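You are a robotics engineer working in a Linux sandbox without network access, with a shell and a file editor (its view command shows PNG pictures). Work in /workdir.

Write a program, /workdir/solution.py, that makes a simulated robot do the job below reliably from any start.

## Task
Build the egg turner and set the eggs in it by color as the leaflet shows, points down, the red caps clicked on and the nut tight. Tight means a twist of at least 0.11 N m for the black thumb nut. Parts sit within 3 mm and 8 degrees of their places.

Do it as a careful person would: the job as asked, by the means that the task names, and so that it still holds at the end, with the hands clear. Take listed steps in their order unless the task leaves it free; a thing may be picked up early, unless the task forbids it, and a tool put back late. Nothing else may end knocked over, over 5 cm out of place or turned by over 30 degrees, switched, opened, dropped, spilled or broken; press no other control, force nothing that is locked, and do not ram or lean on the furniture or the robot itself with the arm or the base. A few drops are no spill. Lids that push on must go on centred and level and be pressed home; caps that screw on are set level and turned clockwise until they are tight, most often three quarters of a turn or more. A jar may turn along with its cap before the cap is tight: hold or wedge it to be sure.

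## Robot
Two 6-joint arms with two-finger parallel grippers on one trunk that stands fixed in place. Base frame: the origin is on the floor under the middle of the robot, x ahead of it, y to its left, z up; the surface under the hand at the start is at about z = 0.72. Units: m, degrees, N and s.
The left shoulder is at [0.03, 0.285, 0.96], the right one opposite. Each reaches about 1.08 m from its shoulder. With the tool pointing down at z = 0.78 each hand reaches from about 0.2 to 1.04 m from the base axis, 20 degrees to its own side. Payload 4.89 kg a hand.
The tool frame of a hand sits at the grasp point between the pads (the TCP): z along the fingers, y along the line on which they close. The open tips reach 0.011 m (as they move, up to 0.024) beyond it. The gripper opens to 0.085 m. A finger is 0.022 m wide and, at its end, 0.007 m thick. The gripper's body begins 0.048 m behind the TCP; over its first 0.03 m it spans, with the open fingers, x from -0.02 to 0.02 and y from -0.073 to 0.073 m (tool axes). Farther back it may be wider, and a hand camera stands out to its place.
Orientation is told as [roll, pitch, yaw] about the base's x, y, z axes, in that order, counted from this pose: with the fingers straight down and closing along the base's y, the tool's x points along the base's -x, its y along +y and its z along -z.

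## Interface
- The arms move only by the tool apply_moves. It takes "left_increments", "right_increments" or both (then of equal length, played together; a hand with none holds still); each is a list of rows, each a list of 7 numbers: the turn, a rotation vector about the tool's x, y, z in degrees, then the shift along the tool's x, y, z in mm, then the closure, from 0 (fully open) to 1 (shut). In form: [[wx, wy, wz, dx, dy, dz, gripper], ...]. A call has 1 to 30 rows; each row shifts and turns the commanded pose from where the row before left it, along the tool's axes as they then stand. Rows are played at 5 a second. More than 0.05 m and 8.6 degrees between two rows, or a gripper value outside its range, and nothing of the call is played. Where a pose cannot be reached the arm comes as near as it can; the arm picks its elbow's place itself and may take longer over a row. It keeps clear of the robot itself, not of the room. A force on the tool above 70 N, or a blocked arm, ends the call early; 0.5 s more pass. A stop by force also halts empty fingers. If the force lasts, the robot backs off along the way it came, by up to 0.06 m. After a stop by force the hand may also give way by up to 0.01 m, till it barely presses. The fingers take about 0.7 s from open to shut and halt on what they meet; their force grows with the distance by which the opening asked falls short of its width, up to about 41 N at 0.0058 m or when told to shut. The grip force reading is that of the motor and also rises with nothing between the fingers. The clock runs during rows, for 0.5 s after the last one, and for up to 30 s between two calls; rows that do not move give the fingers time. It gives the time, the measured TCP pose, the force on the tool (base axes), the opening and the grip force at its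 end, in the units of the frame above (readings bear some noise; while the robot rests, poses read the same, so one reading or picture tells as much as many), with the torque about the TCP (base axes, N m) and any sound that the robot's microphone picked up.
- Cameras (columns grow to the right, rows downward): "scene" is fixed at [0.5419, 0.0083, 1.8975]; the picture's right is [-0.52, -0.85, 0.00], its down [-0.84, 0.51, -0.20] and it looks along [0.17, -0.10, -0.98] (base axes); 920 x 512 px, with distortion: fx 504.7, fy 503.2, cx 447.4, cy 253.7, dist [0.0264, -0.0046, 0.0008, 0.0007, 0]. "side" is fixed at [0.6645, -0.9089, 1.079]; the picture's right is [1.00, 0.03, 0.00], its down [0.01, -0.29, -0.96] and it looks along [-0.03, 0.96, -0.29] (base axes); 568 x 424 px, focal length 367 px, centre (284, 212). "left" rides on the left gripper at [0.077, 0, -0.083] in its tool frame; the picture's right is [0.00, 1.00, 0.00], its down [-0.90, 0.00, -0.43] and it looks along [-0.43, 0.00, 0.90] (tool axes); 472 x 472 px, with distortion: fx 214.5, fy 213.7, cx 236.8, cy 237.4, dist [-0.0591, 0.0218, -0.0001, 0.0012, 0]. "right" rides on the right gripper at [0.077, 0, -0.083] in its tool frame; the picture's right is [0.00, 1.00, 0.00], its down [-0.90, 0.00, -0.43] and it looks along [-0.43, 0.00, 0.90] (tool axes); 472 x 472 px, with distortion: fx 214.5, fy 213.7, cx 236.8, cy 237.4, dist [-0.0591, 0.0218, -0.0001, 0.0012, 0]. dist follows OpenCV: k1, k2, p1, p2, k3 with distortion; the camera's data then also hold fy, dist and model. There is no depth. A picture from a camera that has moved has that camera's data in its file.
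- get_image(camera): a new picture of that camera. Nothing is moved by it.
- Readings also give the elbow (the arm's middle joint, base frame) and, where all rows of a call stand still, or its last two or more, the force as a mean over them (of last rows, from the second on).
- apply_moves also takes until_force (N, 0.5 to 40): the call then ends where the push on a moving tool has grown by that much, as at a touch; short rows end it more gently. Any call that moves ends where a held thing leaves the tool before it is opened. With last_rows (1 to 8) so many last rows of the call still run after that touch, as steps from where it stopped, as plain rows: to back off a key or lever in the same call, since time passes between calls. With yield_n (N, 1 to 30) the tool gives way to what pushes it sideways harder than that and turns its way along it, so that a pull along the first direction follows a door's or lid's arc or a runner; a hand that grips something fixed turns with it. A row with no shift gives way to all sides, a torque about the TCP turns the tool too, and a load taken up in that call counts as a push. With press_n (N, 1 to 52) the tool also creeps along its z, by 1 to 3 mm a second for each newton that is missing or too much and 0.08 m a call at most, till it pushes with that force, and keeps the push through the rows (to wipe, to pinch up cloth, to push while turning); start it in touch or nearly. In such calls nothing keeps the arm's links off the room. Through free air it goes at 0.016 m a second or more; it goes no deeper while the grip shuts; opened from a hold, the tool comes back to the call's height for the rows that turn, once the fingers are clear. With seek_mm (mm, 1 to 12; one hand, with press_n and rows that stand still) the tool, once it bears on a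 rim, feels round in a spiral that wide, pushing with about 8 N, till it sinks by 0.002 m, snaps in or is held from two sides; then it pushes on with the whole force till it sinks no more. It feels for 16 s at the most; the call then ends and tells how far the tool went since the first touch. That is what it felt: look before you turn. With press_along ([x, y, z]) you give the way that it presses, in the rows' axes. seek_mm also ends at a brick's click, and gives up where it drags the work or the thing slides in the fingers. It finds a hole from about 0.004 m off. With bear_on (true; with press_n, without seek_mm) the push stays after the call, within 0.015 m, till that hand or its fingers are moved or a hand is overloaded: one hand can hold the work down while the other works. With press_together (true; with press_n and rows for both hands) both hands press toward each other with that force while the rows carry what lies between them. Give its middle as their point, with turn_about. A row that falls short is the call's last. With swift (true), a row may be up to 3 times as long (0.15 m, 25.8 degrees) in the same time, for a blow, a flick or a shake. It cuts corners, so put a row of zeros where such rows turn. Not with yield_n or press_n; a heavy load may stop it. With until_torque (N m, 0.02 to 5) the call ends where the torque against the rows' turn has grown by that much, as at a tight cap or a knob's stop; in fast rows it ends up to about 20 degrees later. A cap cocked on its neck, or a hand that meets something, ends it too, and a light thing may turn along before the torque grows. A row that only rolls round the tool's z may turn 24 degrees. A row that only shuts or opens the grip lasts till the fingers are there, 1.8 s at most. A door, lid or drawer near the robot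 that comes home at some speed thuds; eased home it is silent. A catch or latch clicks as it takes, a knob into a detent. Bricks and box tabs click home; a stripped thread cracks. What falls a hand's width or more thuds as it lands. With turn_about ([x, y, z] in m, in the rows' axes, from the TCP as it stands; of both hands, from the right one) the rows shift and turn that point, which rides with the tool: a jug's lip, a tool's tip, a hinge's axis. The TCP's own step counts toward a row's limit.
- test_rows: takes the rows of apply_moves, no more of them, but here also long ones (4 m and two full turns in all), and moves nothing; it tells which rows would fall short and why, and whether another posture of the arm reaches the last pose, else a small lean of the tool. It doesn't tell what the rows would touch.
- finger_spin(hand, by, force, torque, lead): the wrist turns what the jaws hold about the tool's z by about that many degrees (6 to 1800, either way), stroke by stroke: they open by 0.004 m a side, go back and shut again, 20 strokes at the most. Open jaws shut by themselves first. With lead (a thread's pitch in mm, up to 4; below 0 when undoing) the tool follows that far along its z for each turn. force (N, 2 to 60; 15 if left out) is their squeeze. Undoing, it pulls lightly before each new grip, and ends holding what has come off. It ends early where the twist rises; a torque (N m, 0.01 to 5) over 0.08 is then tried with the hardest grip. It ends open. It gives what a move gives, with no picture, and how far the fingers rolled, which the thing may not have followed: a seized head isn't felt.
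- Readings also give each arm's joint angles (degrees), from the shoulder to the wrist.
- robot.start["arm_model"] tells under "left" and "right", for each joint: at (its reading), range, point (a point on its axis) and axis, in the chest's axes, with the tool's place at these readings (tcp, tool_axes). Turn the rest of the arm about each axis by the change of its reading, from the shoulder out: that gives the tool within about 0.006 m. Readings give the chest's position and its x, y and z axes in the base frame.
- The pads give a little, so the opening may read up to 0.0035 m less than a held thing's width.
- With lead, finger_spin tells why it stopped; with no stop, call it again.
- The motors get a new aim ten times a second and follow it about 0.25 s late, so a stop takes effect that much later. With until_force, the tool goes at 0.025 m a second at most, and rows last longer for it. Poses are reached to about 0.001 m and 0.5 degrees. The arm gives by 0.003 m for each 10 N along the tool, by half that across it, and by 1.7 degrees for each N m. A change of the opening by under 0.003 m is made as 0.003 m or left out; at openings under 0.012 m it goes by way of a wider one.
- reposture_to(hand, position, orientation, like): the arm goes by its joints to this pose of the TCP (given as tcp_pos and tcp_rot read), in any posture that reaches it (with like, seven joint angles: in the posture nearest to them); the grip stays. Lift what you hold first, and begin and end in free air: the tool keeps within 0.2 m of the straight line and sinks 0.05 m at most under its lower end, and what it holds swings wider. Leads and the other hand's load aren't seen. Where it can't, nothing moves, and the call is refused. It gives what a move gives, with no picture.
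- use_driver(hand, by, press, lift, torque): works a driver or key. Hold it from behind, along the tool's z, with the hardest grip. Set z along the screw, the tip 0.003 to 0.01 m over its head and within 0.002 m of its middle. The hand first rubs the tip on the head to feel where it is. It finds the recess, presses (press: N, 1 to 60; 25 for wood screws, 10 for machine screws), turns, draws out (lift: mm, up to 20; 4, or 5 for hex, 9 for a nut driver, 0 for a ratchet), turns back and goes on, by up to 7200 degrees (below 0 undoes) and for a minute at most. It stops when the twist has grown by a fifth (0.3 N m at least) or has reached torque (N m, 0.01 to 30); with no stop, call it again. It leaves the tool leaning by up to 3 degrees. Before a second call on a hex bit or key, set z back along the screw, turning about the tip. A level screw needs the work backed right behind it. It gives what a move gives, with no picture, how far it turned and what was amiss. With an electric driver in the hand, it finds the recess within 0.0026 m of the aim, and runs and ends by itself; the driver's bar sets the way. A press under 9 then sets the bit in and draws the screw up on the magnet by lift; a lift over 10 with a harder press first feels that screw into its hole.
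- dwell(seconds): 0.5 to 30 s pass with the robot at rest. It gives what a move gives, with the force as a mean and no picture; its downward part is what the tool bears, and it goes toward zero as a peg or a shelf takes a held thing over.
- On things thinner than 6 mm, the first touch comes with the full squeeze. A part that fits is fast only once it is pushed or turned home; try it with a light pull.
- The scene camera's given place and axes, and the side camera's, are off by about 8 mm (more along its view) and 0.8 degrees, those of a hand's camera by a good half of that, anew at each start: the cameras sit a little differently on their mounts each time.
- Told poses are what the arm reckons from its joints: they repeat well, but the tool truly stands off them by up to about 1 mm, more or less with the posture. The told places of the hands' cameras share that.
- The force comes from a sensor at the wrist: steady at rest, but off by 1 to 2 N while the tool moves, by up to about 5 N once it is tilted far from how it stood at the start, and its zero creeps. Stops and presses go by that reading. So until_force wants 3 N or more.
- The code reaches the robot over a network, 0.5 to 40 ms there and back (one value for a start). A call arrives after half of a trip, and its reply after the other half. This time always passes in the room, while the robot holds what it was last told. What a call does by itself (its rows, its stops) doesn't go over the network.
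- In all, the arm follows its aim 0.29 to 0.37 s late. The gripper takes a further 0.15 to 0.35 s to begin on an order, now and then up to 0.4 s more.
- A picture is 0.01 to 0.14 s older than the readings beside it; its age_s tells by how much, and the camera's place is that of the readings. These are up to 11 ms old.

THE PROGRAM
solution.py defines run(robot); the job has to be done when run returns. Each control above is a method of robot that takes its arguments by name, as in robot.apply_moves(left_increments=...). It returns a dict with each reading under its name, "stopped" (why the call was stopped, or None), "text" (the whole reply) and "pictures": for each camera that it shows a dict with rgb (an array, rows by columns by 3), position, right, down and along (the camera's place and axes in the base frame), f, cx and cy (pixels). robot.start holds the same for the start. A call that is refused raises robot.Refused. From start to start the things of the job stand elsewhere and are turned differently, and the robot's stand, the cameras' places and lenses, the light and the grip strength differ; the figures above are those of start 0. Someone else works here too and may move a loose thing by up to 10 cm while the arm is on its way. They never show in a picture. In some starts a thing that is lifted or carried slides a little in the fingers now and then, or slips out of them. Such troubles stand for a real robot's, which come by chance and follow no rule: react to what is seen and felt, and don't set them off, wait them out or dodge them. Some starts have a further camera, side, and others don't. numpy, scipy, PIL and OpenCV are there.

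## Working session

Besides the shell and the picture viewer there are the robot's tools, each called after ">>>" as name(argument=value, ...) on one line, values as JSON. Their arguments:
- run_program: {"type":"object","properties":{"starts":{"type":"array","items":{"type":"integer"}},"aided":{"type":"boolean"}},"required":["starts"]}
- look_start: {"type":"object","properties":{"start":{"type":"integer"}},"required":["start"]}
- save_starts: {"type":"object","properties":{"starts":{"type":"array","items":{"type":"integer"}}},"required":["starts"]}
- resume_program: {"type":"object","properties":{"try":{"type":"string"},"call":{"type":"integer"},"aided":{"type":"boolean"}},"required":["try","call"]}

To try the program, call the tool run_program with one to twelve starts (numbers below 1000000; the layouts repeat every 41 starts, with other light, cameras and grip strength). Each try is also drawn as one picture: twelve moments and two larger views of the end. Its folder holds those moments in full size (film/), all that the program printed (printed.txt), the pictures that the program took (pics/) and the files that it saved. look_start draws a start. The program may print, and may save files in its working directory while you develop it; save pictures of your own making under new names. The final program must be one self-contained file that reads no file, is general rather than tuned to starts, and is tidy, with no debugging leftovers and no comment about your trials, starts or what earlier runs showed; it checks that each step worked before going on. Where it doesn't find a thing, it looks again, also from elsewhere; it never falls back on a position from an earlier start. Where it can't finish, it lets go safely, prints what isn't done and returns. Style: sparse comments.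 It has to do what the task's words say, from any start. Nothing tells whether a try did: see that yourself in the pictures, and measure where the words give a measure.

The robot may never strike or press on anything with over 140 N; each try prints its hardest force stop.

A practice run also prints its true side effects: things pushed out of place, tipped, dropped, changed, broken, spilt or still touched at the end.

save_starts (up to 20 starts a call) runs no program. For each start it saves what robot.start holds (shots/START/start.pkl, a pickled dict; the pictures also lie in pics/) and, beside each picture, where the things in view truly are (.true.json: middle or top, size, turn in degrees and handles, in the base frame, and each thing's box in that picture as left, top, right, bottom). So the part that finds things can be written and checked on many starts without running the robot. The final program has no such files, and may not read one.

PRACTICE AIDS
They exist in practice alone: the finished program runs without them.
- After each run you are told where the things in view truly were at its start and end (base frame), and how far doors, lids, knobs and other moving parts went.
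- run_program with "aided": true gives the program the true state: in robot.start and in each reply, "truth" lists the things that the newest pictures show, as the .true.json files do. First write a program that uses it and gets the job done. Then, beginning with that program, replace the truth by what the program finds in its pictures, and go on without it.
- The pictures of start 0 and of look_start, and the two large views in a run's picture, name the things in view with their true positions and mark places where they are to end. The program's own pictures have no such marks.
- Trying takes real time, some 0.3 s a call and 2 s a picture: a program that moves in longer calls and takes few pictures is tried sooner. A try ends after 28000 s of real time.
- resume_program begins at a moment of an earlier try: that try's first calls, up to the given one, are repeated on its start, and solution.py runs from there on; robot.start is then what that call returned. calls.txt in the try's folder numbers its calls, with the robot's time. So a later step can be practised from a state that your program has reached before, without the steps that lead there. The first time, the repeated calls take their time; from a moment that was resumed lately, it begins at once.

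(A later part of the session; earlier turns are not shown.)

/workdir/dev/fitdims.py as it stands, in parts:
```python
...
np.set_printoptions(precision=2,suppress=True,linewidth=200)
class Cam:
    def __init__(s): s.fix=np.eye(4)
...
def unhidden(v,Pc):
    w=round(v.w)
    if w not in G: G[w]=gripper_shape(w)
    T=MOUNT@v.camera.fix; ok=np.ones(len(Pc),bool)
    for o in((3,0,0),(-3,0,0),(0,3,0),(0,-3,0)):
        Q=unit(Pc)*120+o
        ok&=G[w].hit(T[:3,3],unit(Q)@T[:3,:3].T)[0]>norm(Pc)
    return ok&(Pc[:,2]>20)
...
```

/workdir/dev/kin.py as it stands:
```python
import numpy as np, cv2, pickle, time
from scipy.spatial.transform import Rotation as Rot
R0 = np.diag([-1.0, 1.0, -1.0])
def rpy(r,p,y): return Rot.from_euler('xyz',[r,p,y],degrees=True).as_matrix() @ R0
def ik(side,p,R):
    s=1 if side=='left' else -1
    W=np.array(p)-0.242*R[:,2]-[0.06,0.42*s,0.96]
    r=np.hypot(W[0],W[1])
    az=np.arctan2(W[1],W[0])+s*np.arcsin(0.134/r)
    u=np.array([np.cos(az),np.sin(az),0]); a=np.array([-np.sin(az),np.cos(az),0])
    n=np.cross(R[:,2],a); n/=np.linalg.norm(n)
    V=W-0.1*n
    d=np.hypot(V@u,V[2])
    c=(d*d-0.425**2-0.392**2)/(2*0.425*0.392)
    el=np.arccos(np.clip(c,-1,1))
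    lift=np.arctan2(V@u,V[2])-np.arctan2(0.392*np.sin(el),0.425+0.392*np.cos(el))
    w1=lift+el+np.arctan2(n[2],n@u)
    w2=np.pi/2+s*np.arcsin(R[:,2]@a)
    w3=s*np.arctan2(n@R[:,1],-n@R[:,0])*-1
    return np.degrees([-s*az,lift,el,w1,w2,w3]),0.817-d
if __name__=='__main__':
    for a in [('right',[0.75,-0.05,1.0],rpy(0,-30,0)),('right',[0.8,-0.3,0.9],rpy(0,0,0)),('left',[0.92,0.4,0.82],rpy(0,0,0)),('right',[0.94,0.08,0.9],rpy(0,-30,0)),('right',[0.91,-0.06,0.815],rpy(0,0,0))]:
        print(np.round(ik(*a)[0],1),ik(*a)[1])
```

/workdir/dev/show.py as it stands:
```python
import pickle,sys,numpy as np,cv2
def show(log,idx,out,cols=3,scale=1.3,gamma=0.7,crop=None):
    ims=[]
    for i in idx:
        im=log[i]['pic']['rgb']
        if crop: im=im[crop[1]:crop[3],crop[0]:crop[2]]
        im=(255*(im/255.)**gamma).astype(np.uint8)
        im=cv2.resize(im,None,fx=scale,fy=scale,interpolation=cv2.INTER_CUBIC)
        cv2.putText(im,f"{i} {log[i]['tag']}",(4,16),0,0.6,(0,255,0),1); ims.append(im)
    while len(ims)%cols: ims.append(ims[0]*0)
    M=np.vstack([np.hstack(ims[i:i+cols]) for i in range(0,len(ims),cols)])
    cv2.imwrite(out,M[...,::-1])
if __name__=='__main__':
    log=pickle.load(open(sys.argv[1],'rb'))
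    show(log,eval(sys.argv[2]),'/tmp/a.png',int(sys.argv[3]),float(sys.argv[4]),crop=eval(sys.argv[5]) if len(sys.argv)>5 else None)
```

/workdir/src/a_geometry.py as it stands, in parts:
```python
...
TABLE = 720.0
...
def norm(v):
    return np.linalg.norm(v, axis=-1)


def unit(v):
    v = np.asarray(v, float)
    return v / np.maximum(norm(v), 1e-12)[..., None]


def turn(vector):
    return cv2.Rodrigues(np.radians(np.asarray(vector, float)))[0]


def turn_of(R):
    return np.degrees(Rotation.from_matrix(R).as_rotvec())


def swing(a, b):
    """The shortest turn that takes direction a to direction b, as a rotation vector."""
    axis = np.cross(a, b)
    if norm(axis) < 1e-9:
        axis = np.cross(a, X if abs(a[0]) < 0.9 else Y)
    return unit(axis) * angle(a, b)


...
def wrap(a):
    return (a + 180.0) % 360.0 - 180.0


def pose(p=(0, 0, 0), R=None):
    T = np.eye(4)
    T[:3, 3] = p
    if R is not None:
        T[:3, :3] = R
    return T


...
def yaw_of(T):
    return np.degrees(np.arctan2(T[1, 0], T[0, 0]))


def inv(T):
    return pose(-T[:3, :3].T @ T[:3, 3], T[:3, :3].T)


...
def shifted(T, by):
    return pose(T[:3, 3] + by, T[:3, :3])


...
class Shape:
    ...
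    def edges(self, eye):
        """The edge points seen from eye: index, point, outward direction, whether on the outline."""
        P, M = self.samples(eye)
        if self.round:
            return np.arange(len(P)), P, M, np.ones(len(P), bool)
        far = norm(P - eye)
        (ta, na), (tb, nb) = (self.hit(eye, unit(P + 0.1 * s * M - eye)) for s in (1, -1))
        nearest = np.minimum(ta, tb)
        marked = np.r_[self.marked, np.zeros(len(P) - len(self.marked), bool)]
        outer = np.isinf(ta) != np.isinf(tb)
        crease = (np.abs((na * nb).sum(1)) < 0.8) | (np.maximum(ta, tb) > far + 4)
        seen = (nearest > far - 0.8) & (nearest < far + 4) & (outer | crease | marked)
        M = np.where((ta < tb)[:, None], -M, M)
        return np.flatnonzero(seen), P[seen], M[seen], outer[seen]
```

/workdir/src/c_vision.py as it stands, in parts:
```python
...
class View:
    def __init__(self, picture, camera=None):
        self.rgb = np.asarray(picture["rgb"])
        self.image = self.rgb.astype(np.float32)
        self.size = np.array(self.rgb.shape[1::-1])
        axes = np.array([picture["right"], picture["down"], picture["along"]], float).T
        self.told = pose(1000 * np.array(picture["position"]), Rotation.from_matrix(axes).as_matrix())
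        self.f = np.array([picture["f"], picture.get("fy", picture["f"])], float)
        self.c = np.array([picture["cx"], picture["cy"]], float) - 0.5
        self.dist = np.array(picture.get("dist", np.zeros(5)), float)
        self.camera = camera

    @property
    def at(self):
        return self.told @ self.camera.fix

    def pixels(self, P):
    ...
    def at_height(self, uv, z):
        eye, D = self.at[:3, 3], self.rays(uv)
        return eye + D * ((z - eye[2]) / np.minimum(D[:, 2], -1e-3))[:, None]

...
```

View /tmp/a.png

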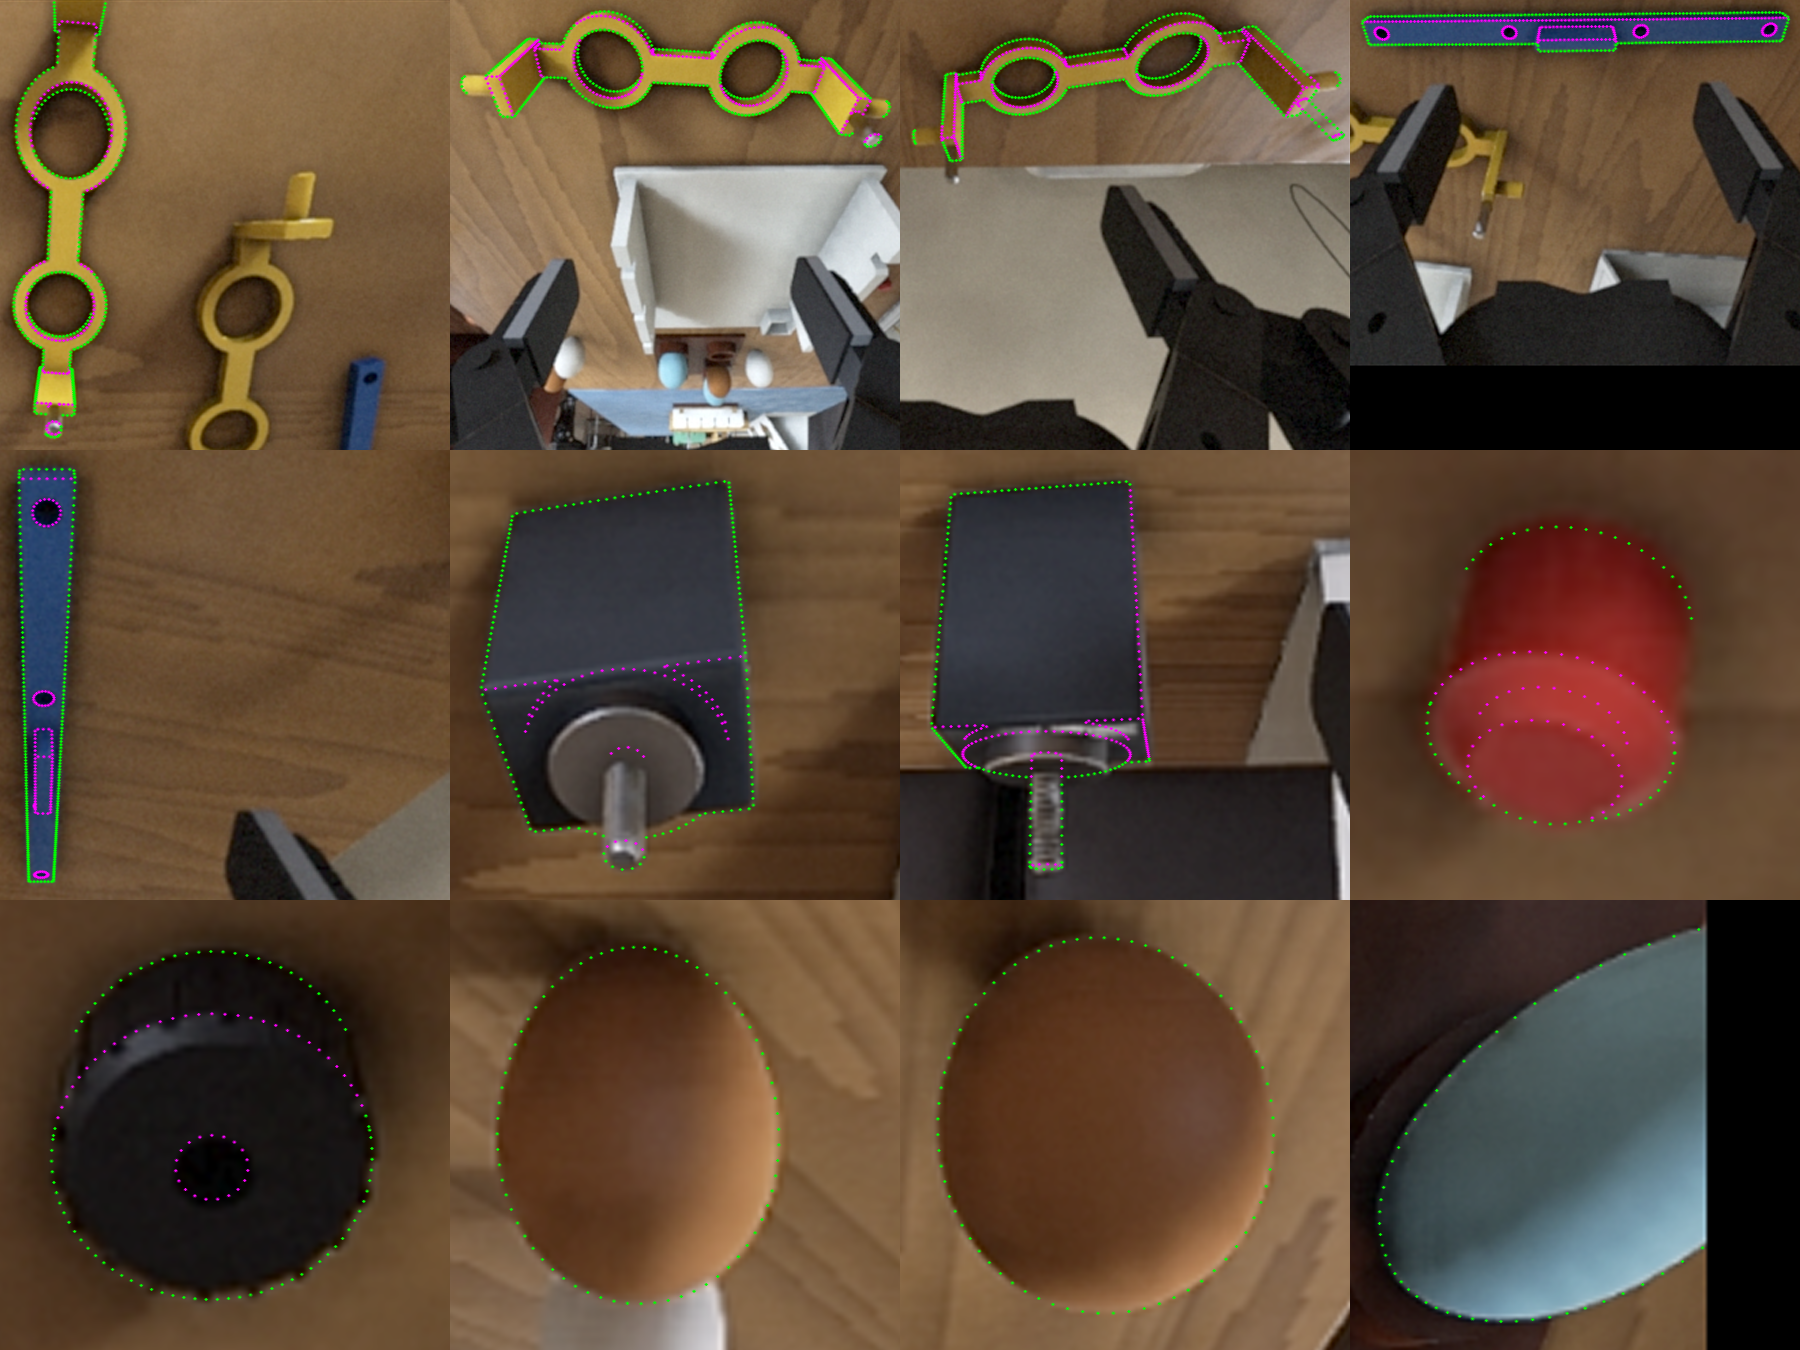

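```bash
cd /workdir
cat > dev/t4.py <<'E'
import json,glob,pickle,numpy as np,sys
sys.path.insert(0,'dev')
from kin import *
for s in range(40):
    th={}
    for f in glob.glob(f'shots/{s}/pics/*.true.json'):
        for t in json.load(open(f))['things']: th[(t['name'],tuple(t['centre']))]=t
    out=[]
    for t in th.values():
        if 'board' in t['name']: continue
        p=np.array(t['centre']); p[2]=0.745 if 'motor' not in t['name'] else 0.775
        if 'frame' in t['name']:
            for nm,y in(('stud',-.105),('pin0',-.035),('pin1',.035),('pin2',.105)):
                q=p+[.075,y,0]; q[2]=.815
                m=[ik(a,q,R0)[1]*1000 for a in('left','right')]
                if m[1]<8: out.append(f"{nm} L{m[0]:.0f} R{m[1]:.0f}")
            continue
        m=[ik(a,p,R0)[1]*1000 for a in('left','right')]
        home=0 if('cradle' in t['name'] or 'bar' in t['name']) else 1
        if m[home]<8:
            az=np.degrees(np.arctan2(p[1]-(.42,-.42)[home],p[0]-.06))
            out.append(f"{t['name'].split()[-1]} L{m[0]:.0f} R{m[1]:.0f}"+(f" a{((t['yaw']+(90 if 'cradle' in t['name'] else 0)-az+90)%180-90):.0f}" if t['name'].split()[-1] in('cradle','bar') else ''))
    print(s,'; '.join(out))
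E
python3 dev/t4.py
```

```text
0 motor L-270 R-44; cap L-76 R-60; cap L-88 R6; cap L-137 R3
1 cap L-36 R-79; cap L-97 R6; cap L-147 R-1
2 egg L-221 R7; cap L-91 R-61; cap L-103 R-34; pin0 L41 R-19; pin1 L67 R-57; pin2 L88 R-98
3 motor L-230 R-30; cap L32 R-6
4 bar L-36 R-305 a-6; cap L-108 R-24; cap L-197 R-2; pin1 L29 R-4; pin2 L57 R-40
5 cap L65 R7; pin2 L185 R-21
6 cap L59 R-17
7 cap L-9 R-70
8 cap L-15 R-79; cap L-116 R-11; cap L-49 R-37
9 cap L-52 R-106; cap L-78 R-34; pin0 L41 R-19; pin1 L67 R-57; pin2 L88 R-98
10 cap L76 R-7; pin2 L185 R-21
11 pin2 L185 R-21
12 pin2 L185 R-21
13 
14 cap L-120 R-25; pin1 L114 R-16; pin2 L137 R-59
15 cap L-16 R-75; cap L-47 R-23
16 cap L-73 R-13; pin0 L41 R-19; pin1 L67 R-57; pin2 L88 R-98
17 cap L-142 R-63; stud L-57 R-9; pin0 L-25 R-38; pin1 L3 R-72; pin2 L26 R-110
18 motor L-170 R-36; pin2 L185 R-21
19 egg L-52 R-7; cap L3 R-58; cap L-15 R-43; nut L-266 R-13
20 cap L87 R-7; pin1 L253 R-41; pin2 L264 R-94
21 motor L-302 R-21; cap L-136 R1; cap L-230 R-41
22 egg L-114 R-3; cap L-83 R-38; cap L-190 R-12
23 cap L-11 R-20
24 egg L55 R-8; cap L197 R-88; cap L168 R-14; stud L244 R-12; pin0 L259 R-64; pin1 L266 R-117; pin2 L266 R-173
25 cap L-38 R-77; cap L-117 R-37
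26 cap L-46 R-22; cap L-129 R-70
27 cap L97 R-20
28 cap L201 R-49; cap L172 R-2; cap L118 R-55; stud L244 R-12; pin0 L259 R-64; pin1 L266 R-117; pin2 L266 R-173
29 pin1 L114 R-16; pin2 L137 R-59
30 egg L-217 R-50; cap L-47 R-63; pin0 L41 R-19; pin1 L67 R-57; pin2 L88 R-98
31 cap L156 R-25; cap L145 R6
32 cap L-34 R-18
33 cap L-15 R-127; pin0 L41 R-19; pin1 L67 R-57; pin2 L88 R-98
34 egg L-105 R7; pin1 L179 R-8; pin2 L198 R-55
35 motor L-172 R-23; cap L39 R-6
36 cradle L-20 R-380 a-42; egg L-192 R-53; cap L-31 R-42; cap L-87 R-9
37 cap L-41 R-70; cap L-152 R-26
38 cap L-19 R-47; cap L-94 R-46; pin0 L41 R-19; pin1 L67 R-57; pin2 L88 R-98
39 cap L146 R-47; cap L172 R-90; cap L189 R-29
```

```bash
cd /workdir
cat > src/d_arm.py <<'E'


# ---------------------------------------------------------------- arms

DOWN = np.diag([-1.0, 1.0, -1.0])
MOUNT = pose((77, 0, -83), Rotation.from_euler("xyz", [-25.5, 0, 90], degrees=True).as_matrix())
UPPER_ARM, FOREARM, WRIST_OFFSET, WRIST_LINK, HAND = 425.0, 392.0, 134.0, 100.0, 242.0
OPEN = 85.3


def hand_pose(p, yaw=0.0, pitch=0.0):
    """Pitch leans the hand about its closing axis; above zero the camera's side goes down."""
    return pose(p, turn(Z * yaw) @ turn(Y * -pitch) @ DOWN)


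class Arm:
    def __init__(self, robot, side):
        self.robot, self.side = robot, side
        self.sign = 1 if side == "left" else -1
        base = robot.start["arm_model"][side]["point"][0]
        self.shoulder = 1000 * (np.array(base) + robot.start["chest position"])
        self.fix, self.table = np.eye(4), TABLE
        self.bias, self.closure = np.eye(4), 0.0
        self.read(robot.start)
        self.aim = self.now.copy()

    def read(self, reply):
        self.reply = reply
        R = Rotation.from_euler("xyz", reply[self.side + "_tcp_rot"], degrees=True).as_matrix() @ DOWN
        self.reading = pose(1000 * np.array(reply[self.side + "_tcp_pos"]), R)
        self.opening = 1000 * reply[self.side + "_opening"]
        self.force = np.array(reply[self.side + "_ft_force"], float)
        self.torque = np.array(reply[self.side + "_torque"], float)

    def biased(self, T, bias):
        return pose(T[:3, 3] + bias[:3, 3], bias[:3, :3] @ T[:3, :3])

    @property
    def now(self):
        return self.biased(self.reading, self.bias)

    def look(self):
        """Takes a picture; its camera's place also trims the readings of the tool's pose."""
        view = View(self.robot.get_image(camera=self.side)["pictures"][self.side], self)
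        view.opening = self.opening
        now = self.now
        change = pose(view.tool[:3, 3] - now[:3, 3], view.tool[:3, :3] @ now[:3, :3].T)
        self.bias, self.aim = self.biased(self.bias, change), self.biased(self.aim, change)
        return view

    def solve(self, T):
        """Inverse kinematics: the reach left over, the wrist's roll, the arm's azimuth and its joints' places."""
        z = T[:3, 2]
        wrist = T[:3, 3] - HAND * z - self.shoulder
        azimuth = np.arctan2(wrist[1], wrist[0]) + self.sign * np.arcsin(WRIST_OFFSET / max(norm(wrist[:2]), 150))
        out, across = np.array([[np.cos(azimuth), np.sin(azimuth), 0], [-np.sin(azimuth), np.cos(azimuth), 0]])
        link = unit(np.cross(z, across))
        end = wrist - WRIST_LINK * link
        span = np.hypot(end @ out, end[2])
        roll = -np.degrees(np.arctan2(link @ T[:3, 1], -link @ T[:3, 0]))
        slack = min(UPPER_ARM + FOREARM - span, span - 220, 300 * (0.85 - abs(z @ across)))
        lift = np.arctan2(end[2], end @ out) + np.arccos(
            np.clip((span ** 2 + UPPER_ARM ** 2 - FOREARM ** 2) / (2 * span * UPPER_ARM), -1, 1))
        elbow = UPPER_ARM * (np.cos(lift) * out + np.sin(lift) * Z)
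        joints = self.shoulder + np.array([wrist, end, end + self.sign * WRIST_OFFSET * across, elbow])
        return slack, roll, np.degrees(azimuth), joints

    def reaches(self, T, slack=2.0):
        left, roll = self.solve(T)[:2]
        return left >= slack and abs(roll) <= 171

    def within_reach(self, T, slack=3.0):
        for _ in range(4):
            left = self.solve(T)[0]
            if left >= slack - 0.3 or norm(T[:2, 3] - self.shoulder[:2]) < 600:
                break
            T = shifted(T, unit((self.shoulder - T[:3, 3]) * (1, 1, 0)) * (slack - left))
        return T

    def coordinates(self, T):
        """Place, lean and yaw of a pose, the yaw counted the way the wrist can turn."""
        lean = swing(-Z, T[:3, 2])
        yaw = yaw_of(turn(-lean) @ T[:3, :3] @ DOWN)
        _, roll, azimuth, _ = self.solve(T)
        return np.r_[T[:3, 3], lean[:2], azimuth + roll + wrap(yaw - azimuth - roll)]

    def between(self, A, B, step=45.0, spin=8.0):
        a, b = self.coordinates(A), self.coordinates(B)
        count = int(np.ceil(max(norm((b - a)[:3]) / step, (norm((b - a)[3:5]) + abs((b - a)[5])) / spin, 1e-6)))
        along = [a + (b - a) * k / count for k in range(1, count)]
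        return [self.within_reach(pose(c[:3], turn([c[3], c[4], 0]) @ turn(Z * c[5]) @ DOWN), 0.5)
                for c in along] + [B]

    def rows(self, poses):
        out = []
        for T in poses:
            step = inv(self.aim) @ T
            w = turn_of(step[:3, :3])
            pure_roll = norm(w[:2]) < 1e-6 and norm(step[:3, 3]) < 1e-6
            parts = int(np.ceil(max(norm(step[:3, 3]) / 49.5, norm(w) / (23.5 if pure_roll else 8.5), 1e-6)))
            for k in range(parts):
                shift = turn(w * k / parts).T @ step[:3, 3] / parts
                out.append([*np.round(np.r_[w / parts, shift], 5).tolist(), self.closure])
            self.aim = T
        return out

    def play(self, poses, partner=None, **options):
        """Moves through the poses; partner is the other arm with its poses. Gives why it stopped, if it did."""
        plans = {arm: arm.rows(path) for arm, path in [(self, poses)] + ([partner] if partner else [])}
        count = max(map(len, plans.values()))
        for start in range(0, count, 30):
            batch = {arm.side + "_increments": (rows + [[0] * 6 + [arm.closure]] * count)[start:min(count, start + 30)]
                     for arm, rows in plans.items()}
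            reply = self.robot.apply_moves(**batch, **options)
            for arm in plans:
                arm.read(reply)
            if reply["stopped"]:
                break
        for arm in plans:
            if reply["stopped"] or options or norm(arm.now[:3, 3] - arm.aim[:3, 3]) > 6:
                arm.aim = arm.now
        return reply["stopped"]

    def go(self, T, step=45.0, **options):
        return self.play(self.between(self.aim, T, step), **options)

    def jaws(self, opening):
        self.closure = float(np.clip(1 - opening / OPEN, 0, 1))
E
python3 - <<'E'
import re
p='/workdir/src/c_vision.py'; s=open(p).read()
s=s.replace('''        self.camera = camera

    @property
    def at(self):
        return self.told @ self.camera.fix
''','''        self.arm, self.opening = arm, OPEN
        self.tool = self.told @ inv(MOUNT)

    @property
    def at(self):
        return self.told @ self.arm.fix
''').replace('def __init__(self, picture, camera=None)','def __init__(self, picture, arm)')
open(p,'w').write(s)
p='/workdir/src/a_geometry.py'; s=open(p).read()
s=s.replace("seen = (nearest > far - 0.8) & (nearest < far + 4)","grazing = np.arange(len(P)) >= len(self.marked)\n        seen = (nearest > far - 0.8 - 2 * grazing) & (nearest < far + 4)")
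open(p,'w').write(s)
E
sed -i 's/v\.camera\./v.arm./; s/^class Cam:/OPEN=85.3\nclass Cam:/' dev/fitdims.py
cat > dev/ex3.py <<'E'

import pickle, time
def run(robot):
    t0=time.time()
    L,R=Arm(robot,'left'),Arm(robot,'right')
    log=[]
    def shot(a,tag):
        r=robot.get_image(camera=a.side); log.append(dict(tag=tag,side=a.side,pic=r['pictures'][a.side],read={k:v for k,v in a.reply.items() if k not in('pictures','truth')},truth=r.get('truth')))
    for a in (L,R): log.append(dict(tag='start',side=a.side,pic=robot.start['pictures'][a.side],read={k:v for k,v in robot.start.items() if k not in('pictures','truth')},truth=robot.start.get('truth')))
    def both(A,B):
        st=L.play(L.between(L.aim,A)+[A],(R,R.between(R.aim,B)+[B])); print(st,L.now[:3,3]-A[:3,3],R.now[:3,3]-B[:3,3],L.reply['time_s'])
    for l,r in (((520,330,1080),(520,-200,1080)),((760,430,1060),(760,-230,1060))):
        both(hand_pose(l),hand_pose(r)); shot(L,'survey'); shot(R,'survey')
    # frame from the largest white region's near edge
    best=None
    fr=[t for l in log for t in (l['truth'] or []) if 'frame' in t['name']]
    if fr: c=np.array(fr[0]['centre'])*1000
    else:
        v=View(log[0]['pic'],L); g=v.image.min(2); m=(g>0.75*np.percentile(g,98)*0.6)&(v.image[...,2]>0.62*v.image[...,0])&(v.image[...,2]<1.25*v.image[...,0])
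        n,lab,st,ce=cv2.connectedComponentsWithStats(cv2.morphologyEx(m.astype(np.uint8),cv2.MORPH_OPEN,np.ones((5,5))))
        P=v.at_height(ce,735); k=min([i for i in range(1,n) if st[i,4]>1500 and -100<P[i,1]<450],key=lambda i:P[i,0]); c=P[k]
    print('frame',c)
    park={a:hand_pose((420,a.sign*680,1020),a.sign*30) for a in (L,R)}
    for a,b in ((L,R),(R,L)):
        T=a.within_reach(hand_pose((c[0]-10,c[1],915)),25)
        az=a.solve(T)[2]; yaw=np.degrees(np.arctan2(*(c-a.shoulder)[1::-1]))
        T=hand_pose(T[:3,3],yaw)
        st=a.play(a.between(a.aim,T)+[T],(b,b.between(b.aim,park[b]))); shot(a,'cal'); print(st,a.now[:3,3]-T[:3,3],a.reply['time_s'])
        for d in(70,-70):
            U=hand_pose(T[:3,3],yaw+d); st=a.play([U] if d>0 else [T,U]); a.play([U]); shot(a,'cal'); print(st,a.now[:3,3]-T[:3,3],a.reply[a.side+'_joint angles'],a.solve(U)[:3],a.reply['time_s'])
    pickle.dump(log,open('log.pkl','wb')); print('real',time.time()-t0)
E
cat src/a_geometry.py src/c_vision.py src/d_arm.py dev/ex3.py > solution.py; python3 -c "
exec(open('solution.py').read())
print(hand_pose((0,0,0),0,30)[:3,:3].round(2))"
```

```text
[[-0.87  0.    0.5 ]
 [ 0.    1.    0.  ]
 [-0.5   0.   -0.87]]
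```

>>> run_program(starts=[9,14,17,24,25,39], aided=true)

```text
start 9: the program ran to its end; ended at 23 s after 22 calls; force stops 0; side effects: none; picture: runs/005_start9/film.png
truly, at the start (base frame, m): yellow egg cradle middle [0.738, 0.304, 0.752], turned -95.0 degrees; yellow egg cradle middle [0.745, 0.387, 0.752], turned -92.0 degrees; yellow egg cradle middle [0.777, 0.479, 0.752], turned -84.0 degrees; turner motor middle [0.645, -0.39, 0.758], turned -150.0 degrees; blue link bar middle [0.831, 0.579, 0.731], turned 13.0 degrees; brown setting egg middle [0.947, -0.188, 0.748], turned -153.0 degrees; brown setting egg middle [0.708, -0.278, 0.758], turned -73.0 degrees; blue setting egg middle [0.665, -0.135, 0.758], turned -73.0 degrees; blue setting egg middle [0.78, -0.257, 0.758], turned -73.0 degrees; white setting egg middle [0.736, -0.113, 0.758], turned -73.0 degrees; white setting egg middle [0.686, -0.206, 0.758], turned -73.0 degrees; red pin cap middle [0.971, 0.064, 0.728], turned -84.0 degrees; red pin cap middle [0.946, -0.051, 0.728], turned -121.0 degrees; red pin cap middle [0.856, -0.092, 0.728], turned -149.0 degrees; black thumb nut middle [0.796, -0.381, 0.727], turned -123.0 degrees; egg turner frame middle [0.79, 0.1, 0.751], turned -90.0 degrees
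truly, at the end (base frame, m): yellow egg cradle middle [0.738, 0.304, 0.752], turned -95.0 degrees; yellow egg cradle middle [0.745, 0.387, 0.752], turned -92.0 degrees; yellow egg cradle middle [0.777, 0.479, 0.752], turned -84.0 degrees; turner motor middle [0.645, -0.39, 0.758], turned -150.0 degrees; blue link bar middle [0.831, 0.579, 0.731], turned 13.0 degrees; brown setting egg middle [0.947, -0.188, 0.748], turned -153.0 degrees; brown setting egg middle [0.708, -0.278, 0.758], turned -73.0 degrees; blue setting egg middle [0.665, -0.135, 0.758], turned -73.0 degrees; blue setting egg middle [0.78, -0.257, 0.758], turned -73.0 degrees; white setting egg middle [0.736, -0.113, 0.758], turned -73.0 degrees; white setting egg middle [0.686, -0.206, 0.758], turned -73.0 degrees; red pin cap middle [0.971, 0.064, 0.728], turned -84.0 degrees; red pin cap middle [0.946, -0.051, 0.728], turned -121.0 degrees; red pin cap middle [0.856, -0.092, 0.728], turned -149.0 degrees; black thumb nut middle [0.796, -0.381, 0.727], turned -123.0 degrees; egg turner frame middle [0.79, 0.1, 0.751], turned -90.0 degrees
None [ 0.2 -0.5 -0.4] [-0.2  0.3 -0.1] 2.1
None [0.4 0.2 0.2] [0.3 0.3 0.2] 4.3
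frame [790. 100. 751.]
None [ 0.1 -0.3  0.5] 7.9
None [0.1 0.  0.4] [14.2, 44.6, 0.0, 61.0, 105.7, 90.0, 60.4] (np.float64(112.46686281936786), np.float64(60.500033398549945), np.float64(-14.170571883270403)) 10.1
None [0.2 0.1 0.5] [14.1, 44.6, 0.0, 60.8, 105.5, 89.9, -79.6] (np.float64(112.46686281936786), np.float64(-79.49996660145005), np.float64(-14.170571883270403)) 12.9
None [0.43804578 0.46636639 1.2       ] 17.9
None [0.43804578 0.36636639 1.3       ] [27.0, 62.2, 0.0, 27.8, 90.0, 90.0, -78.3] (np.float64(24.79311154552863), np.float64(78.40838773303523), np.float64(27.054976508505376)) 20.1
None [0.43804578 0.36636639 1.6       ] [27.1, 62.3, 0.0, 27.6, 89.8, 90.1, 61.8] (np.float64(24.79311154552863), np.float64(-61.59161226696478), np.float64(27.054976508505376)) 22.9
real 48.817418336868286

start 14: the program ran to its end; ended at 22 s after 22 calls; force stops 0; side effects: none; picture: runs/005_start14/film.png
truly, at the start (base frame, m): yellow egg cradle middle [0.701, 0.295, 0.752], turned -82.0 degrees; yellow egg cradle middle [0.72, 0.401, 0.752], turned -91.0 degrees; yellow egg cradle middle [0.736, 0.473, 0.752], turned -89.0 degrees; turner motor middle [0.879, -0.325, 0.758], turned 9.0 degrees; blue link bar middle [0.764, 0.601, 0.731], turned -142.0 degrees; brown setting egg middle [0.753, -0.195, 0.758], turned -90.0 degrees; brown setting egg middle [0.678, -0.27, 0.758], turned -90.0 degrees; blue setting egg middle [0.529, 0.014, 0.748], turned 128.0 degrees; blue setting egg middle [0.866, -0.264, 0.748], turned -90.0 degrees; white setting egg middle [0.753, -0.12, 0.758], turned -90.0 degrees; white setting egg middle [0.73, -0.158, 0.754], turned 103.0 degrees; red pin cap middle [0.865, 0.005, 0.728], turned -172.0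 degrees; red pin cap middle [0.83, -0.127, 0.728], turned 89.0 degrees; red pin cap middle [0.96, -0.112, 0.728], turned 127.0 degrees; black thumb nut middle [0.683, -0.394, 0.727], turned 93.0 degrees; egg turner frame middle [0.74, 0.1, 0.751], turned -90.0 degrees
truly, at the end (base frame, m): yellow egg cradle middle [0.701, 0.295, 0.752], turned -82.0 degrees; yellow egg cradle middle [0.72, 0.401, 0.752], turned -91.0 degrees; yellow egg cradle middle [0.736, 0.473, 0.752], turned -89.0 degrees; turner motor middle [0.879, -0.325, 0.758], turned 9.0 degrees; blue link bar middle [0.764, 0.601, 0.731], turned -142.0 degrees; brown setting egg middle [0.753, -0.195, 0.758], turned -90.0 degrees; brown setting egg middle [0.678, -0.27, 0.758], turned -90.0 degrees; blue setting egg middle [0.529, 0.014, 0.748], turned 128.0 degrees; blue setting egg middle [0.866, -0.264, 0.748], turned -90.0 degrees; white setting egg middle [0.753, -0.12, 0.758], turned -90.0 degrees; white setting egg middle [0.73, -0.158, 0.754], turned 103.0 degrees; red pin cap middle [0.865, 0.005, 0.728], turned -172.0 degrees; red pin cap middle [0.83, -0.127, 0.728], turned 89.0 degrees; red pin cap middle [0.96, -0.112, 0.728], turned 127.0 degrees; black thumb nut middle [0.683, -0.394, 0.727], turned 93.0 degrees; egg turner frame middle [0.74, 0.1, 0.751], turned -90.0 degrees
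None [-0.1  0.2 -0.6] [-0.3  0.1 -0.4] 2.1
None [-0.5  0.4 -0.2] [-0.1 -0.1  0.4] 4.3
frame [740. 100. 751.]
None [-0.2 -0.3  0.6] 7.8
None [ 0.3 -0.1  0.6] [15.1, 38.3, 0.0, 71.9, 110.1, 90.0, 60.0] (np.float64(156.78644930681344), np.float64(59.92942347777104), np.float64(-15.126894479258723)) 9.9
None [0.5 0.  0.6] [15.1, 38.2, 0.0, 72.2, 110.5, 90.0, -80.0] (np.float64(156.78644930681344), np.float64(-80.07057652222898), np.float64(-15.126894479258723)) 12.6
None [0.4 0.7 0.1] 17.4
None [0.2 0.6 0.2] [28.8, 55.0, 0.0, 41.8, 97.0, 90.1, -78.8] (np.float64(53.72112376972268), np.float64(78.68039224570427), np.float64(28.73434708712804)) 19.5
None [0.4 0.8 0.1] [28.8, 55.3, 0.0, 41.2, 96.3, 90.2, 61.6] (np.float64(53.72112376972268), np.float64(-61.31960775429573), np.float64(28.73434708712804)) 22.2
real 46.6671097278595

start 17: the program ran to its end; ended at 22 s after 22 calls; force stops 0; side effects: none; picture: runs/005_start17/film.png
truly, at the start (base frame, m): yellow egg cradle middle [0.661, 0.254, 0.752], turned 95.0 degrees; yellow egg cradle middle [0.918, 0.356, 0.752], turned -100.0 degrees; yellow egg cradle middle [0.844, 0.442, 0.752], turned 94.0 degrees; turner motor middle [0.867, -0.478, 0.758], turned 17.0 degrees; blue link bar middle [0.882, 0.555, 0.731], turned -159.0 degrees; brown setting egg middle [0.853, -0.245, 0.758], turned -90.0 degrees; brown setting egg middle [0.579, -0.266, 0.748], turned -54.0 degrees; blue setting egg middle [0.677, -0.08, 0.748], turned -139.0 degrees; blue setting egg middle [0.853, -0.32, 0.758], turned -90.0 degrees; white setting egg middle [0.853, -0.17, 0.758], turned -90.0 degrees; white setting egg middle [0.679, -0.186, 0.748], turned 162.0 degrees; red pin cap middle [0.994,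 -0.095, 0.728], turned 77.0 degrees; red pin cap middle [0.93, -0.153, 0.728], turned 2.0 degrees; red pin cap middle [0.939, -0.243, 0.728], turned 162.0 degrees; black thumb nut middle [0.871, -0.405, 0.727], turned 2.0 degrees; egg turner frame middle [0.84, 0.05, 0.751], turned -90.0 degrees
truly, at the end (base frame, m): yellow egg cradle middle [0.661, 0.254, 0.752], turned 95.0 degrees; yellow egg cradle middle [0.918, 0.356, 0.752], turned -100.0 degrees; yellow egg cradle middle [0.844, 0.442, 0.752], turned 94.0 degrees; turner motor middle [0.867, -0.478, 0.758], turned 17.0 degrees; blue link bar middle [0.882, 0.555, 0.731], turned -159.0 degrees; brown setting egg middle [0.853, -0.245, 0.758], turned -90.0 degrees; brown setting egg middle [0.579, -0.266, 0.748], turned -54.0 degrees; blue setting egg middle [0.677, -0.08, 0.748], turned -139.0 degrees; blue setting egg middle [0.853, -0.32, 0.758], turned -90.0 degrees; white setting egg middle [0.853, -0.17, 0.758], turned -90.0 degrees; white setting egg middle [0.679, -0.186, 0.748], turned 162.0 degrees; red pin cap middle [0.994, -0.095, 0.728], turned 77.0 degrees; red pin cap middle [0.93, -0.153, 0.728], turned 2.0 degrees; red pin cap middle [0.939, -0.243, 0.728], turned 162.0 degrees; black thumb nut middle [0.871, -0.405, 0.727], turned 2.0 degrees; egg turner frame middle [0.84, 0.05, 0.751], turned -90.0 degrees
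None [-0.3 -0.3  0.1] [0.2 0.3 0.6] 1.9
None [0.  0.2 0.1] [ 0.5 -0.2  0.1] 4.0
frame [840.  50. 751.]
None [-0.4 -0.7  0.5] 7.5
None [-0.5 -0.5  0.2] [16.6, 56.3, 0.0, 39.4, 95.6, 89.9, 61.2] (np.float64(47.60523724166751), np.float64(61.263856845447414), np.float64(-16.638756587651333)) 9.6
None [0.  0.2 0.7] [16.6, 56.4, 0.0, 39.1, 95.3, 90.0, -78.8] (np.float64(47.60523724166751), np.float64(-78.7361431545526), np.float64(-16.638756587651333)) 12.3
None [ 0.51152202 -0.11541962  0.6       ] 16.9
None [ 0.71152202 -0.31541962  0.7       ] [22.6, 62.4, 0.0, 27.3, 89.5, 90.0, -78.5] (np.float64(24.99074051617754), np.float64(78.45646135468941), np.float64(22.611949813142825)) 19.0
None [ 0.41152202 -0.41541962  0.6       ] [22.5, 62.0, 0.0, 28.3, 90.2, 89.8, 61.6] (np.float64(24.99074051617754), np.float64(-61.5435386453106), np.float64(22.611949813142825)) 21.7
real 41.432575941085815

start 24: the program ran to its end; ended at 22 s after 22 calls; force stops 0; side effects: none; picture: runs/005_start24/film.png
truly, at the start (base frame, m): yellow egg cradle middle [0.781, 0.465, 0.752], turned -5.0 degrees; yellow egg cradle middle [0.711, 0.654, 0.752], turned 102.0 degrees; yellow egg cradle middle [0.486, 0.67, 0.752], turned -91.0 degrees; turner motor middle [0.756, -0.186, 0.758], turned 23.0 degrees; blue link bar middle [0.548, 0.821, 0.731], turned -132.0 degrees; brown setting egg middle [0.857, 0.067, 0.748], turned 64.0 degrees; brown setting egg middle [0.439, 0.009, 0.748], turned 78.0 degrees; blue setting egg middle [0.577, 0.13, 0.758], turned -90.0 degrees; blue setting egg middle [0.75, 0.018, 0.748], turned -23.0 degrees; white setting egg middle [0.652, 0.13, 0.758], turned -90.0 degrees; white setting egg middle [0.577, 0.055, 0.758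], turned -90.0 degrees; red pin cap middle [0.781, 0.292, 0.728], turned 47.0 degrees; red pin cap middle [0.726, 0.167, 0.728], turned -72.0 degrees; red pin cap middle [0.782, 0.182, 0.728], turned 124.0 degrees; black thumb nut middle [0.588, -0.147, 0.727], turned -163.0 degrees; egg turner frame middle [0.64, 0.35, 0.751], turned -90.0 degrees
truly, at the end (base frame, m): yellow egg cradle middle [0.781, 0.465, 0.752], turned -5.0 degrees; yellow egg cradle middle [0.711, 0.654, 0.752], turned 102.0 degrees; yellow egg cradle middle [0.486, 0.67, 0.752], turned -91.0 degrees; turner motor middle [0.756, -0.186, 0.758], turned 23.0 degrees; blue link bar middle [0.548, 0.821, 0.731], turned -132.0 degrees; brown setting egg middle [0.857, 0.067, 0.748], turned 64.0 degrees; brown setting egg middle [0.439, 0.009, 0.748], turned 78.0 degrees; blue setting egg middle [0.577, 0.13, 0.758], turned -90.0 degrees; blue setting egg middle [0.75, 0.018, 0.748], turned -23.0 degrees; white setting egg middle [0.652, 0.13, 0.758], turned -90.0 degrees; white setting egg middle [0.577, 0.055, 0.758], turned -90.0 degrees; red pin cap middle [0.781, 0.292, 0.728], turned 47.0 degrees; red pin cap middle [0.726, 0.167, 0.728], turned -72.0 degrees; red pin cap middle [0.782, 0.182, 0.728], turned 124.0 degrees; black thumb nut middle [0.588, -0.147, 0.727], turned -163.0 degrees; egg turner frame middle [0.64, 0.35, 0.751], turned -90.0 degrees
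None [ 0.  -0.5  0.1] [ 0.  -0.3  0. ] 1.7
None [ 0.5  0.5 -0.3] [ 0.4 -0.1  0. ] 3.8
frame [640. 350. 751.]
None [-0.3  0.1  0.7] 7.3
None [-0.3  0.2  0.8] [-6.5, 17.3, 0.0, 104.8, 122.1, 90.0, 56.5] (np.float64(255.0), np.float64(56.62560261551197), np.float64(6.502410710600164)) 9.4
None [-0.2  0.2  0.9] [-6.5, 17.3, 0.0, 104.7, 121.9, 90.1, -83.4] (np.float64(255.0), np.float64(-83.37439738448803), np.float64(6.502410710600164)) 12.2
None [ 0.59237442  0.14022376 -0.9       ] 17.5
None [ 0.69237442  0.24022376 -0.5       ] [44.6, 61.9, 0.0, 28.7, 90.7, 89.9, -78.2] (np.float64(24.97169985958601), np.float64(78.3068201570763), np.float64(44.707987136270454)) 19.6
None [ 0.49237442  0.24022376 -0.6       ] [44.7, 62.2, 0.0, 28.1, 90.2, 90.1, 61.7] (np.float64(24.97169985958601), np.float64(-61.69317984292368), np.float64(44.707987136270454)) 22.4
real 47.93392062187195

start 25: the program ran to its end; ended at 22 s after 22 calls; force stops 0; side effects: none; picture: runs/005_start25/film.png
truly, at the start (base frame, m): yellow egg cradle middle [0.887, 0.23, 0.752], turned 60.0 degrees; yellow egg cradle middle [0.835, 0.526, 0.752], turned -114.0 degrees; yellow egg cradle middle [0.746, 0.367, 0.752], turned 84.0 degrees; turner motor middle [0.877, -0.184, 0.758], turned 36.0 degrees; blue link bar middle [0.838, 0.431, 0.731], turned -3.0 degrees; brown setting egg middle [0.817, -0.253, 0.748], turned 116.0 degrees; brown setting egg middle [0.683, -0.54, 0.744], turned 15.0 degrees; blue setting egg middle [0.566, -0.269, 0.758], turned -60.0 degrees; blue setting egg middle [0.965, -0.432, 0.748], turned 139.0 degrees; white setting egg middle [0.71, -0.194, 0.741], turned -55.0 degrees; white setting egg middle [0.603, -0.335, 0.758], turned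 -60.0 degrees; red pin cap middle [0.948, 0.045, 0.728], turned 158.0 degrees; red pin cap middle [0.966, -0.095, 0.728], turned 170.0 degrees; red pin cap middle [0.927, -0.246, 0.728], turned -120.0 degrees; black thumb nut middle [0.787, -0.488, 0.727], turned -131.0 degrees; six-cup egg board middle [0.636, -0.316, 0.732], turned -60.0 degrees
truly, at the end (base frame, m): yellow egg cradle middle [0.887, 0.23, 0.752], turned 60.0 degrees; yellow egg cradle middle [0.835, 0.526, 0.752], turned -114.0 degrees; yellow egg cradle middle [0.746, 0.367, 0.752], turned 84.0 degrees; turner motor middle [0.877, -0.184, 0.758], turned 36.0 degrees; blue link bar middle [0.838, 0.431, 0.731], turned -3.0 degrees; brown setting egg middle [0.817, -0.253, 0.748], turned 116.0 degrees; brown setting egg middle [0.683, -0.54, 0.744], turned 15.0 degrees; blue setting egg middle [0.566, -0.269, 0.758], turned -60.0 degrees; blue setting egg middle [0.965, -0.432, 0.748], turned 139.0 degrees; white setting egg middle [0.71, -0.194, 0.741], turned -55.0 degrees; white setting egg middle [0.603, -0.335, 0.758], turned -60.0 degrees; red pin cap middle [0.948, 0.045, 0.728], turned 158.0 degrees; red pin cap middle [0.966, -0.095, 0.728], turned 170.0 degrees; red pin cap middle [0.927, -0.246, 0.728], turned -120.0 degrees; black thumb nut middle [0.787, -0.488, 0.727], turned -131.0 degrees; egg turner frame middle [0.79, 0.0, 0.751], turned -90.0 degrees
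None [ 0.3 -0.2 -0.2] [ 0.1 -0.4  0. ] 1.8
None [ 0.1 -0.2  0. ] [ 0.1 -0.2  0. ] 4.0
frame [775.03876812  19.19377123 735.        ]
None [-0.53876812 -0.29377123 -0.1       ] 7.4
None [-0.43876812 -0.09377123 -0.1       ] [20.1, 48.3, 0.0, 54.4, 102.7, 90.0, 60.7] (np.float64(89.99449262249937), np.float64(60.8343588561178), np.float64(-20.100537887486173)) 9.7
None [-0.43876812 -0.19377123  0.1       ] [20.1, 48.3, 0.0, 54.3, 102.5, 89.9, -79.1] (np.float64(89.99449262249937), np.float64(-79.1656411438822), np.float64(-20.100537887486173)) 12.5
None [0.26123188 0.50622877 0.        ] 17.2
None [0.16123188 0.50622877 0.4       ] [22.7, 51.8, 0.0, 47.9, 99.6, 90.2, -78.7] (np.float64(70.71054925486624), np.float64(78.9218989550375), np.float64(22.643151522781498)) 19.5
None [0.46123188 0.20622877 0.4       ] [22.7, 51.8, 0.0, 47.8, 99.6, 90.2, 61.2] (np.float64(70.71054925486624), np.float64(-61.0781010449625), np.float64(22.643151522781498)) 22.4
real 42.448326110839844

start 39: the program ran to its end; ended at 22 s after 22 calls; force stops 0; side effects: none; picture: runs/005_start39/film.png
truly, at the start (base frame, m): yellow egg cradle middle [0.585, 0.569, 0.752], turned 111.0 degrees; yellow egg cradle middle [0.781, 0.421, 0.752], turned 6.0 degrees; yellow egg cradle middle [0.797, 0.67, 0.752], turned -108.0 degrees; turner motor middle [0.432, -0.058, 0.758], turned 65.0 degrees; blue link bar middle [0.817, 0.838, 0.731], turned -31.0 degrees; brown setting egg middle [0.715, 0.067, 0.748], turned -117.0 degrees; brown setting egg middle [0.359, 0.116, 0.748], turned -41.0 degrees; blue setting egg middle [0.571, 0.176, 0.742], turned -91.0 degrees; blue setting egg middle [0.649, -0.022, 0.758], turned -88.0 degrees; white setting egg middle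 [0.721, 0.141, 0.748], turned 168.0 degrees; white setting egg middle [0.572, 0.05, 0.758], turned -88.0 degrees; red pin cap middle [0.81, 0.199, 0.728], turned -27.0 degrees; red pin cap middle [0.802, 0.274, 0.728], turned -101.0 degrees; red pin cap middle [0.771, 0.217, 0.728], turned -165.0 degrees; black thumb nut middle [0.67, -0.145, 0.727], turned -108.0 degrees; six-cup egg board middle [0.609, 0.052, 0.732], turned -88.0 degrees
truly, at the end (base frame, m): yellow egg cradle middle [0.585, 0.569, 0.752], turned 111.0 degrees; yellow egg cradle middle [0.781, 0.421, 0.752], turned 6.0 degrees; yellow egg cradle middle [0.797, 0.67, 0.752], turned -108.0 degrees; turner motor middle [0.432, -0.058, 0.758], turned 65.0 degrees; blue link bar middle [0.817, 0.838, 0.731], turned -31.0 degrees; brown setting egg middle [0.715, 0.067, 0.748], turned -117.0 degrees; brown setting egg middle [0.359, 0.116, 0.748], turned -41.0 degrees; blue setting egg middle [0.571, 0.176, 0.742], turned -91.0 degrees; blue setting egg middle [0.649, -0.022, 0.758], turned -88.0 degrees; white setting egg middle [0.721, 0.141, 0.748], turned 168.0 degrees; white setting egg middle [0.572, 0.05, 0.758], turned -88.0 degrees; red pin cap middle [0.81, 0.199, 0.728], turned -27.0 degrees; red pin cap middle [0.802, 0.274, 0.728], turned -101.0 degrees; red pin cap middle [0.771, 0.217, 0.728], turned -165.0 degrees; black thumb nut middle [0.67, -0.145, 0.727], turned -108.0 degrees; egg turner frame middle [0.64, 0.35, 0.751], turned -90.0 degrees
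None [-0.4 -0.5 -0.5] [-0.3  0.4  0.2] 1.9
None [ 0.1 -0.1 -0.3] [ 0.  -0.2  0.3] 4.0
frame [640. 350. 751.]
None [ 0.5  0.  -0.1] 7.5
None [ 0.4  0.3 -0.1] [-6.6, 17.4, 0.0, 104.8, 122.1, 89.9, 56.5] (np.float64(255.0), np.float64(56.628394843809836), np.float64(6.491056451749575)) 9.5
None [0.6 0.2 0.1] [-6.5, 17.4, 0.0, 104.6, 121.9, 90.0, -83.2] (np.float64(255.0), np.float64(-83.37160515619017), np.float64(6.491056451749575)) 12.1
None [ 0.40446811  0.63676625 -1.        ] 17.3
None [ 1.00446811 -0.16323375 -0.6       ] [44.7, 62.1, 0.0, 28.3, 90.4, 90.1, -78.4] (np.float64(24.971607778733983), np.float64(78.30711723741409), np.float64(44.69936725429764)) 19.3
None [ 1.00446811 -0.06323375 -0.3       ] [44.7, 62.4, 0.0, 27.6, 89.8, 90.1, 61.8] (np.float64(24.971607778733983), np.float64(-61.692882762585896), np.float64(44.69936725429764)) 22.0
real 46.81512093544006
```

```bash
cd /workdir; ls runs; grep -h real runs/*/printed.txt
```

```text
003_start0
004_start0
005_start14
005_start17
005_start24
005_start25
005_start39
005_start9
real 46.6671097278595
real 41.432575941085815
real 47.93392062187195
real 42.448326110839844
real 46.81512093544006
real 48.817418336868286
```

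```bash
cd /workdir
cat > /tmp/s.py <<'E'
import sys,pickle; sys.path.insert(0,'dev')
from show import show
log=[]
for s,ids in((25,[3,5,4,7]),(14,[3,5,4,10]),(39,[3,5,4,9])):
    l=pickle.load(open(f'runs/005_start{s}/log.pkl','rb')); log+=[l[i] for i in ids]
show(log,range(12),'/tmp/a.png',4,1.0,gamma=1.0,crop=(0,0,472,400))
E
python3 /tmp/s.py
```

```text
(no output)
```

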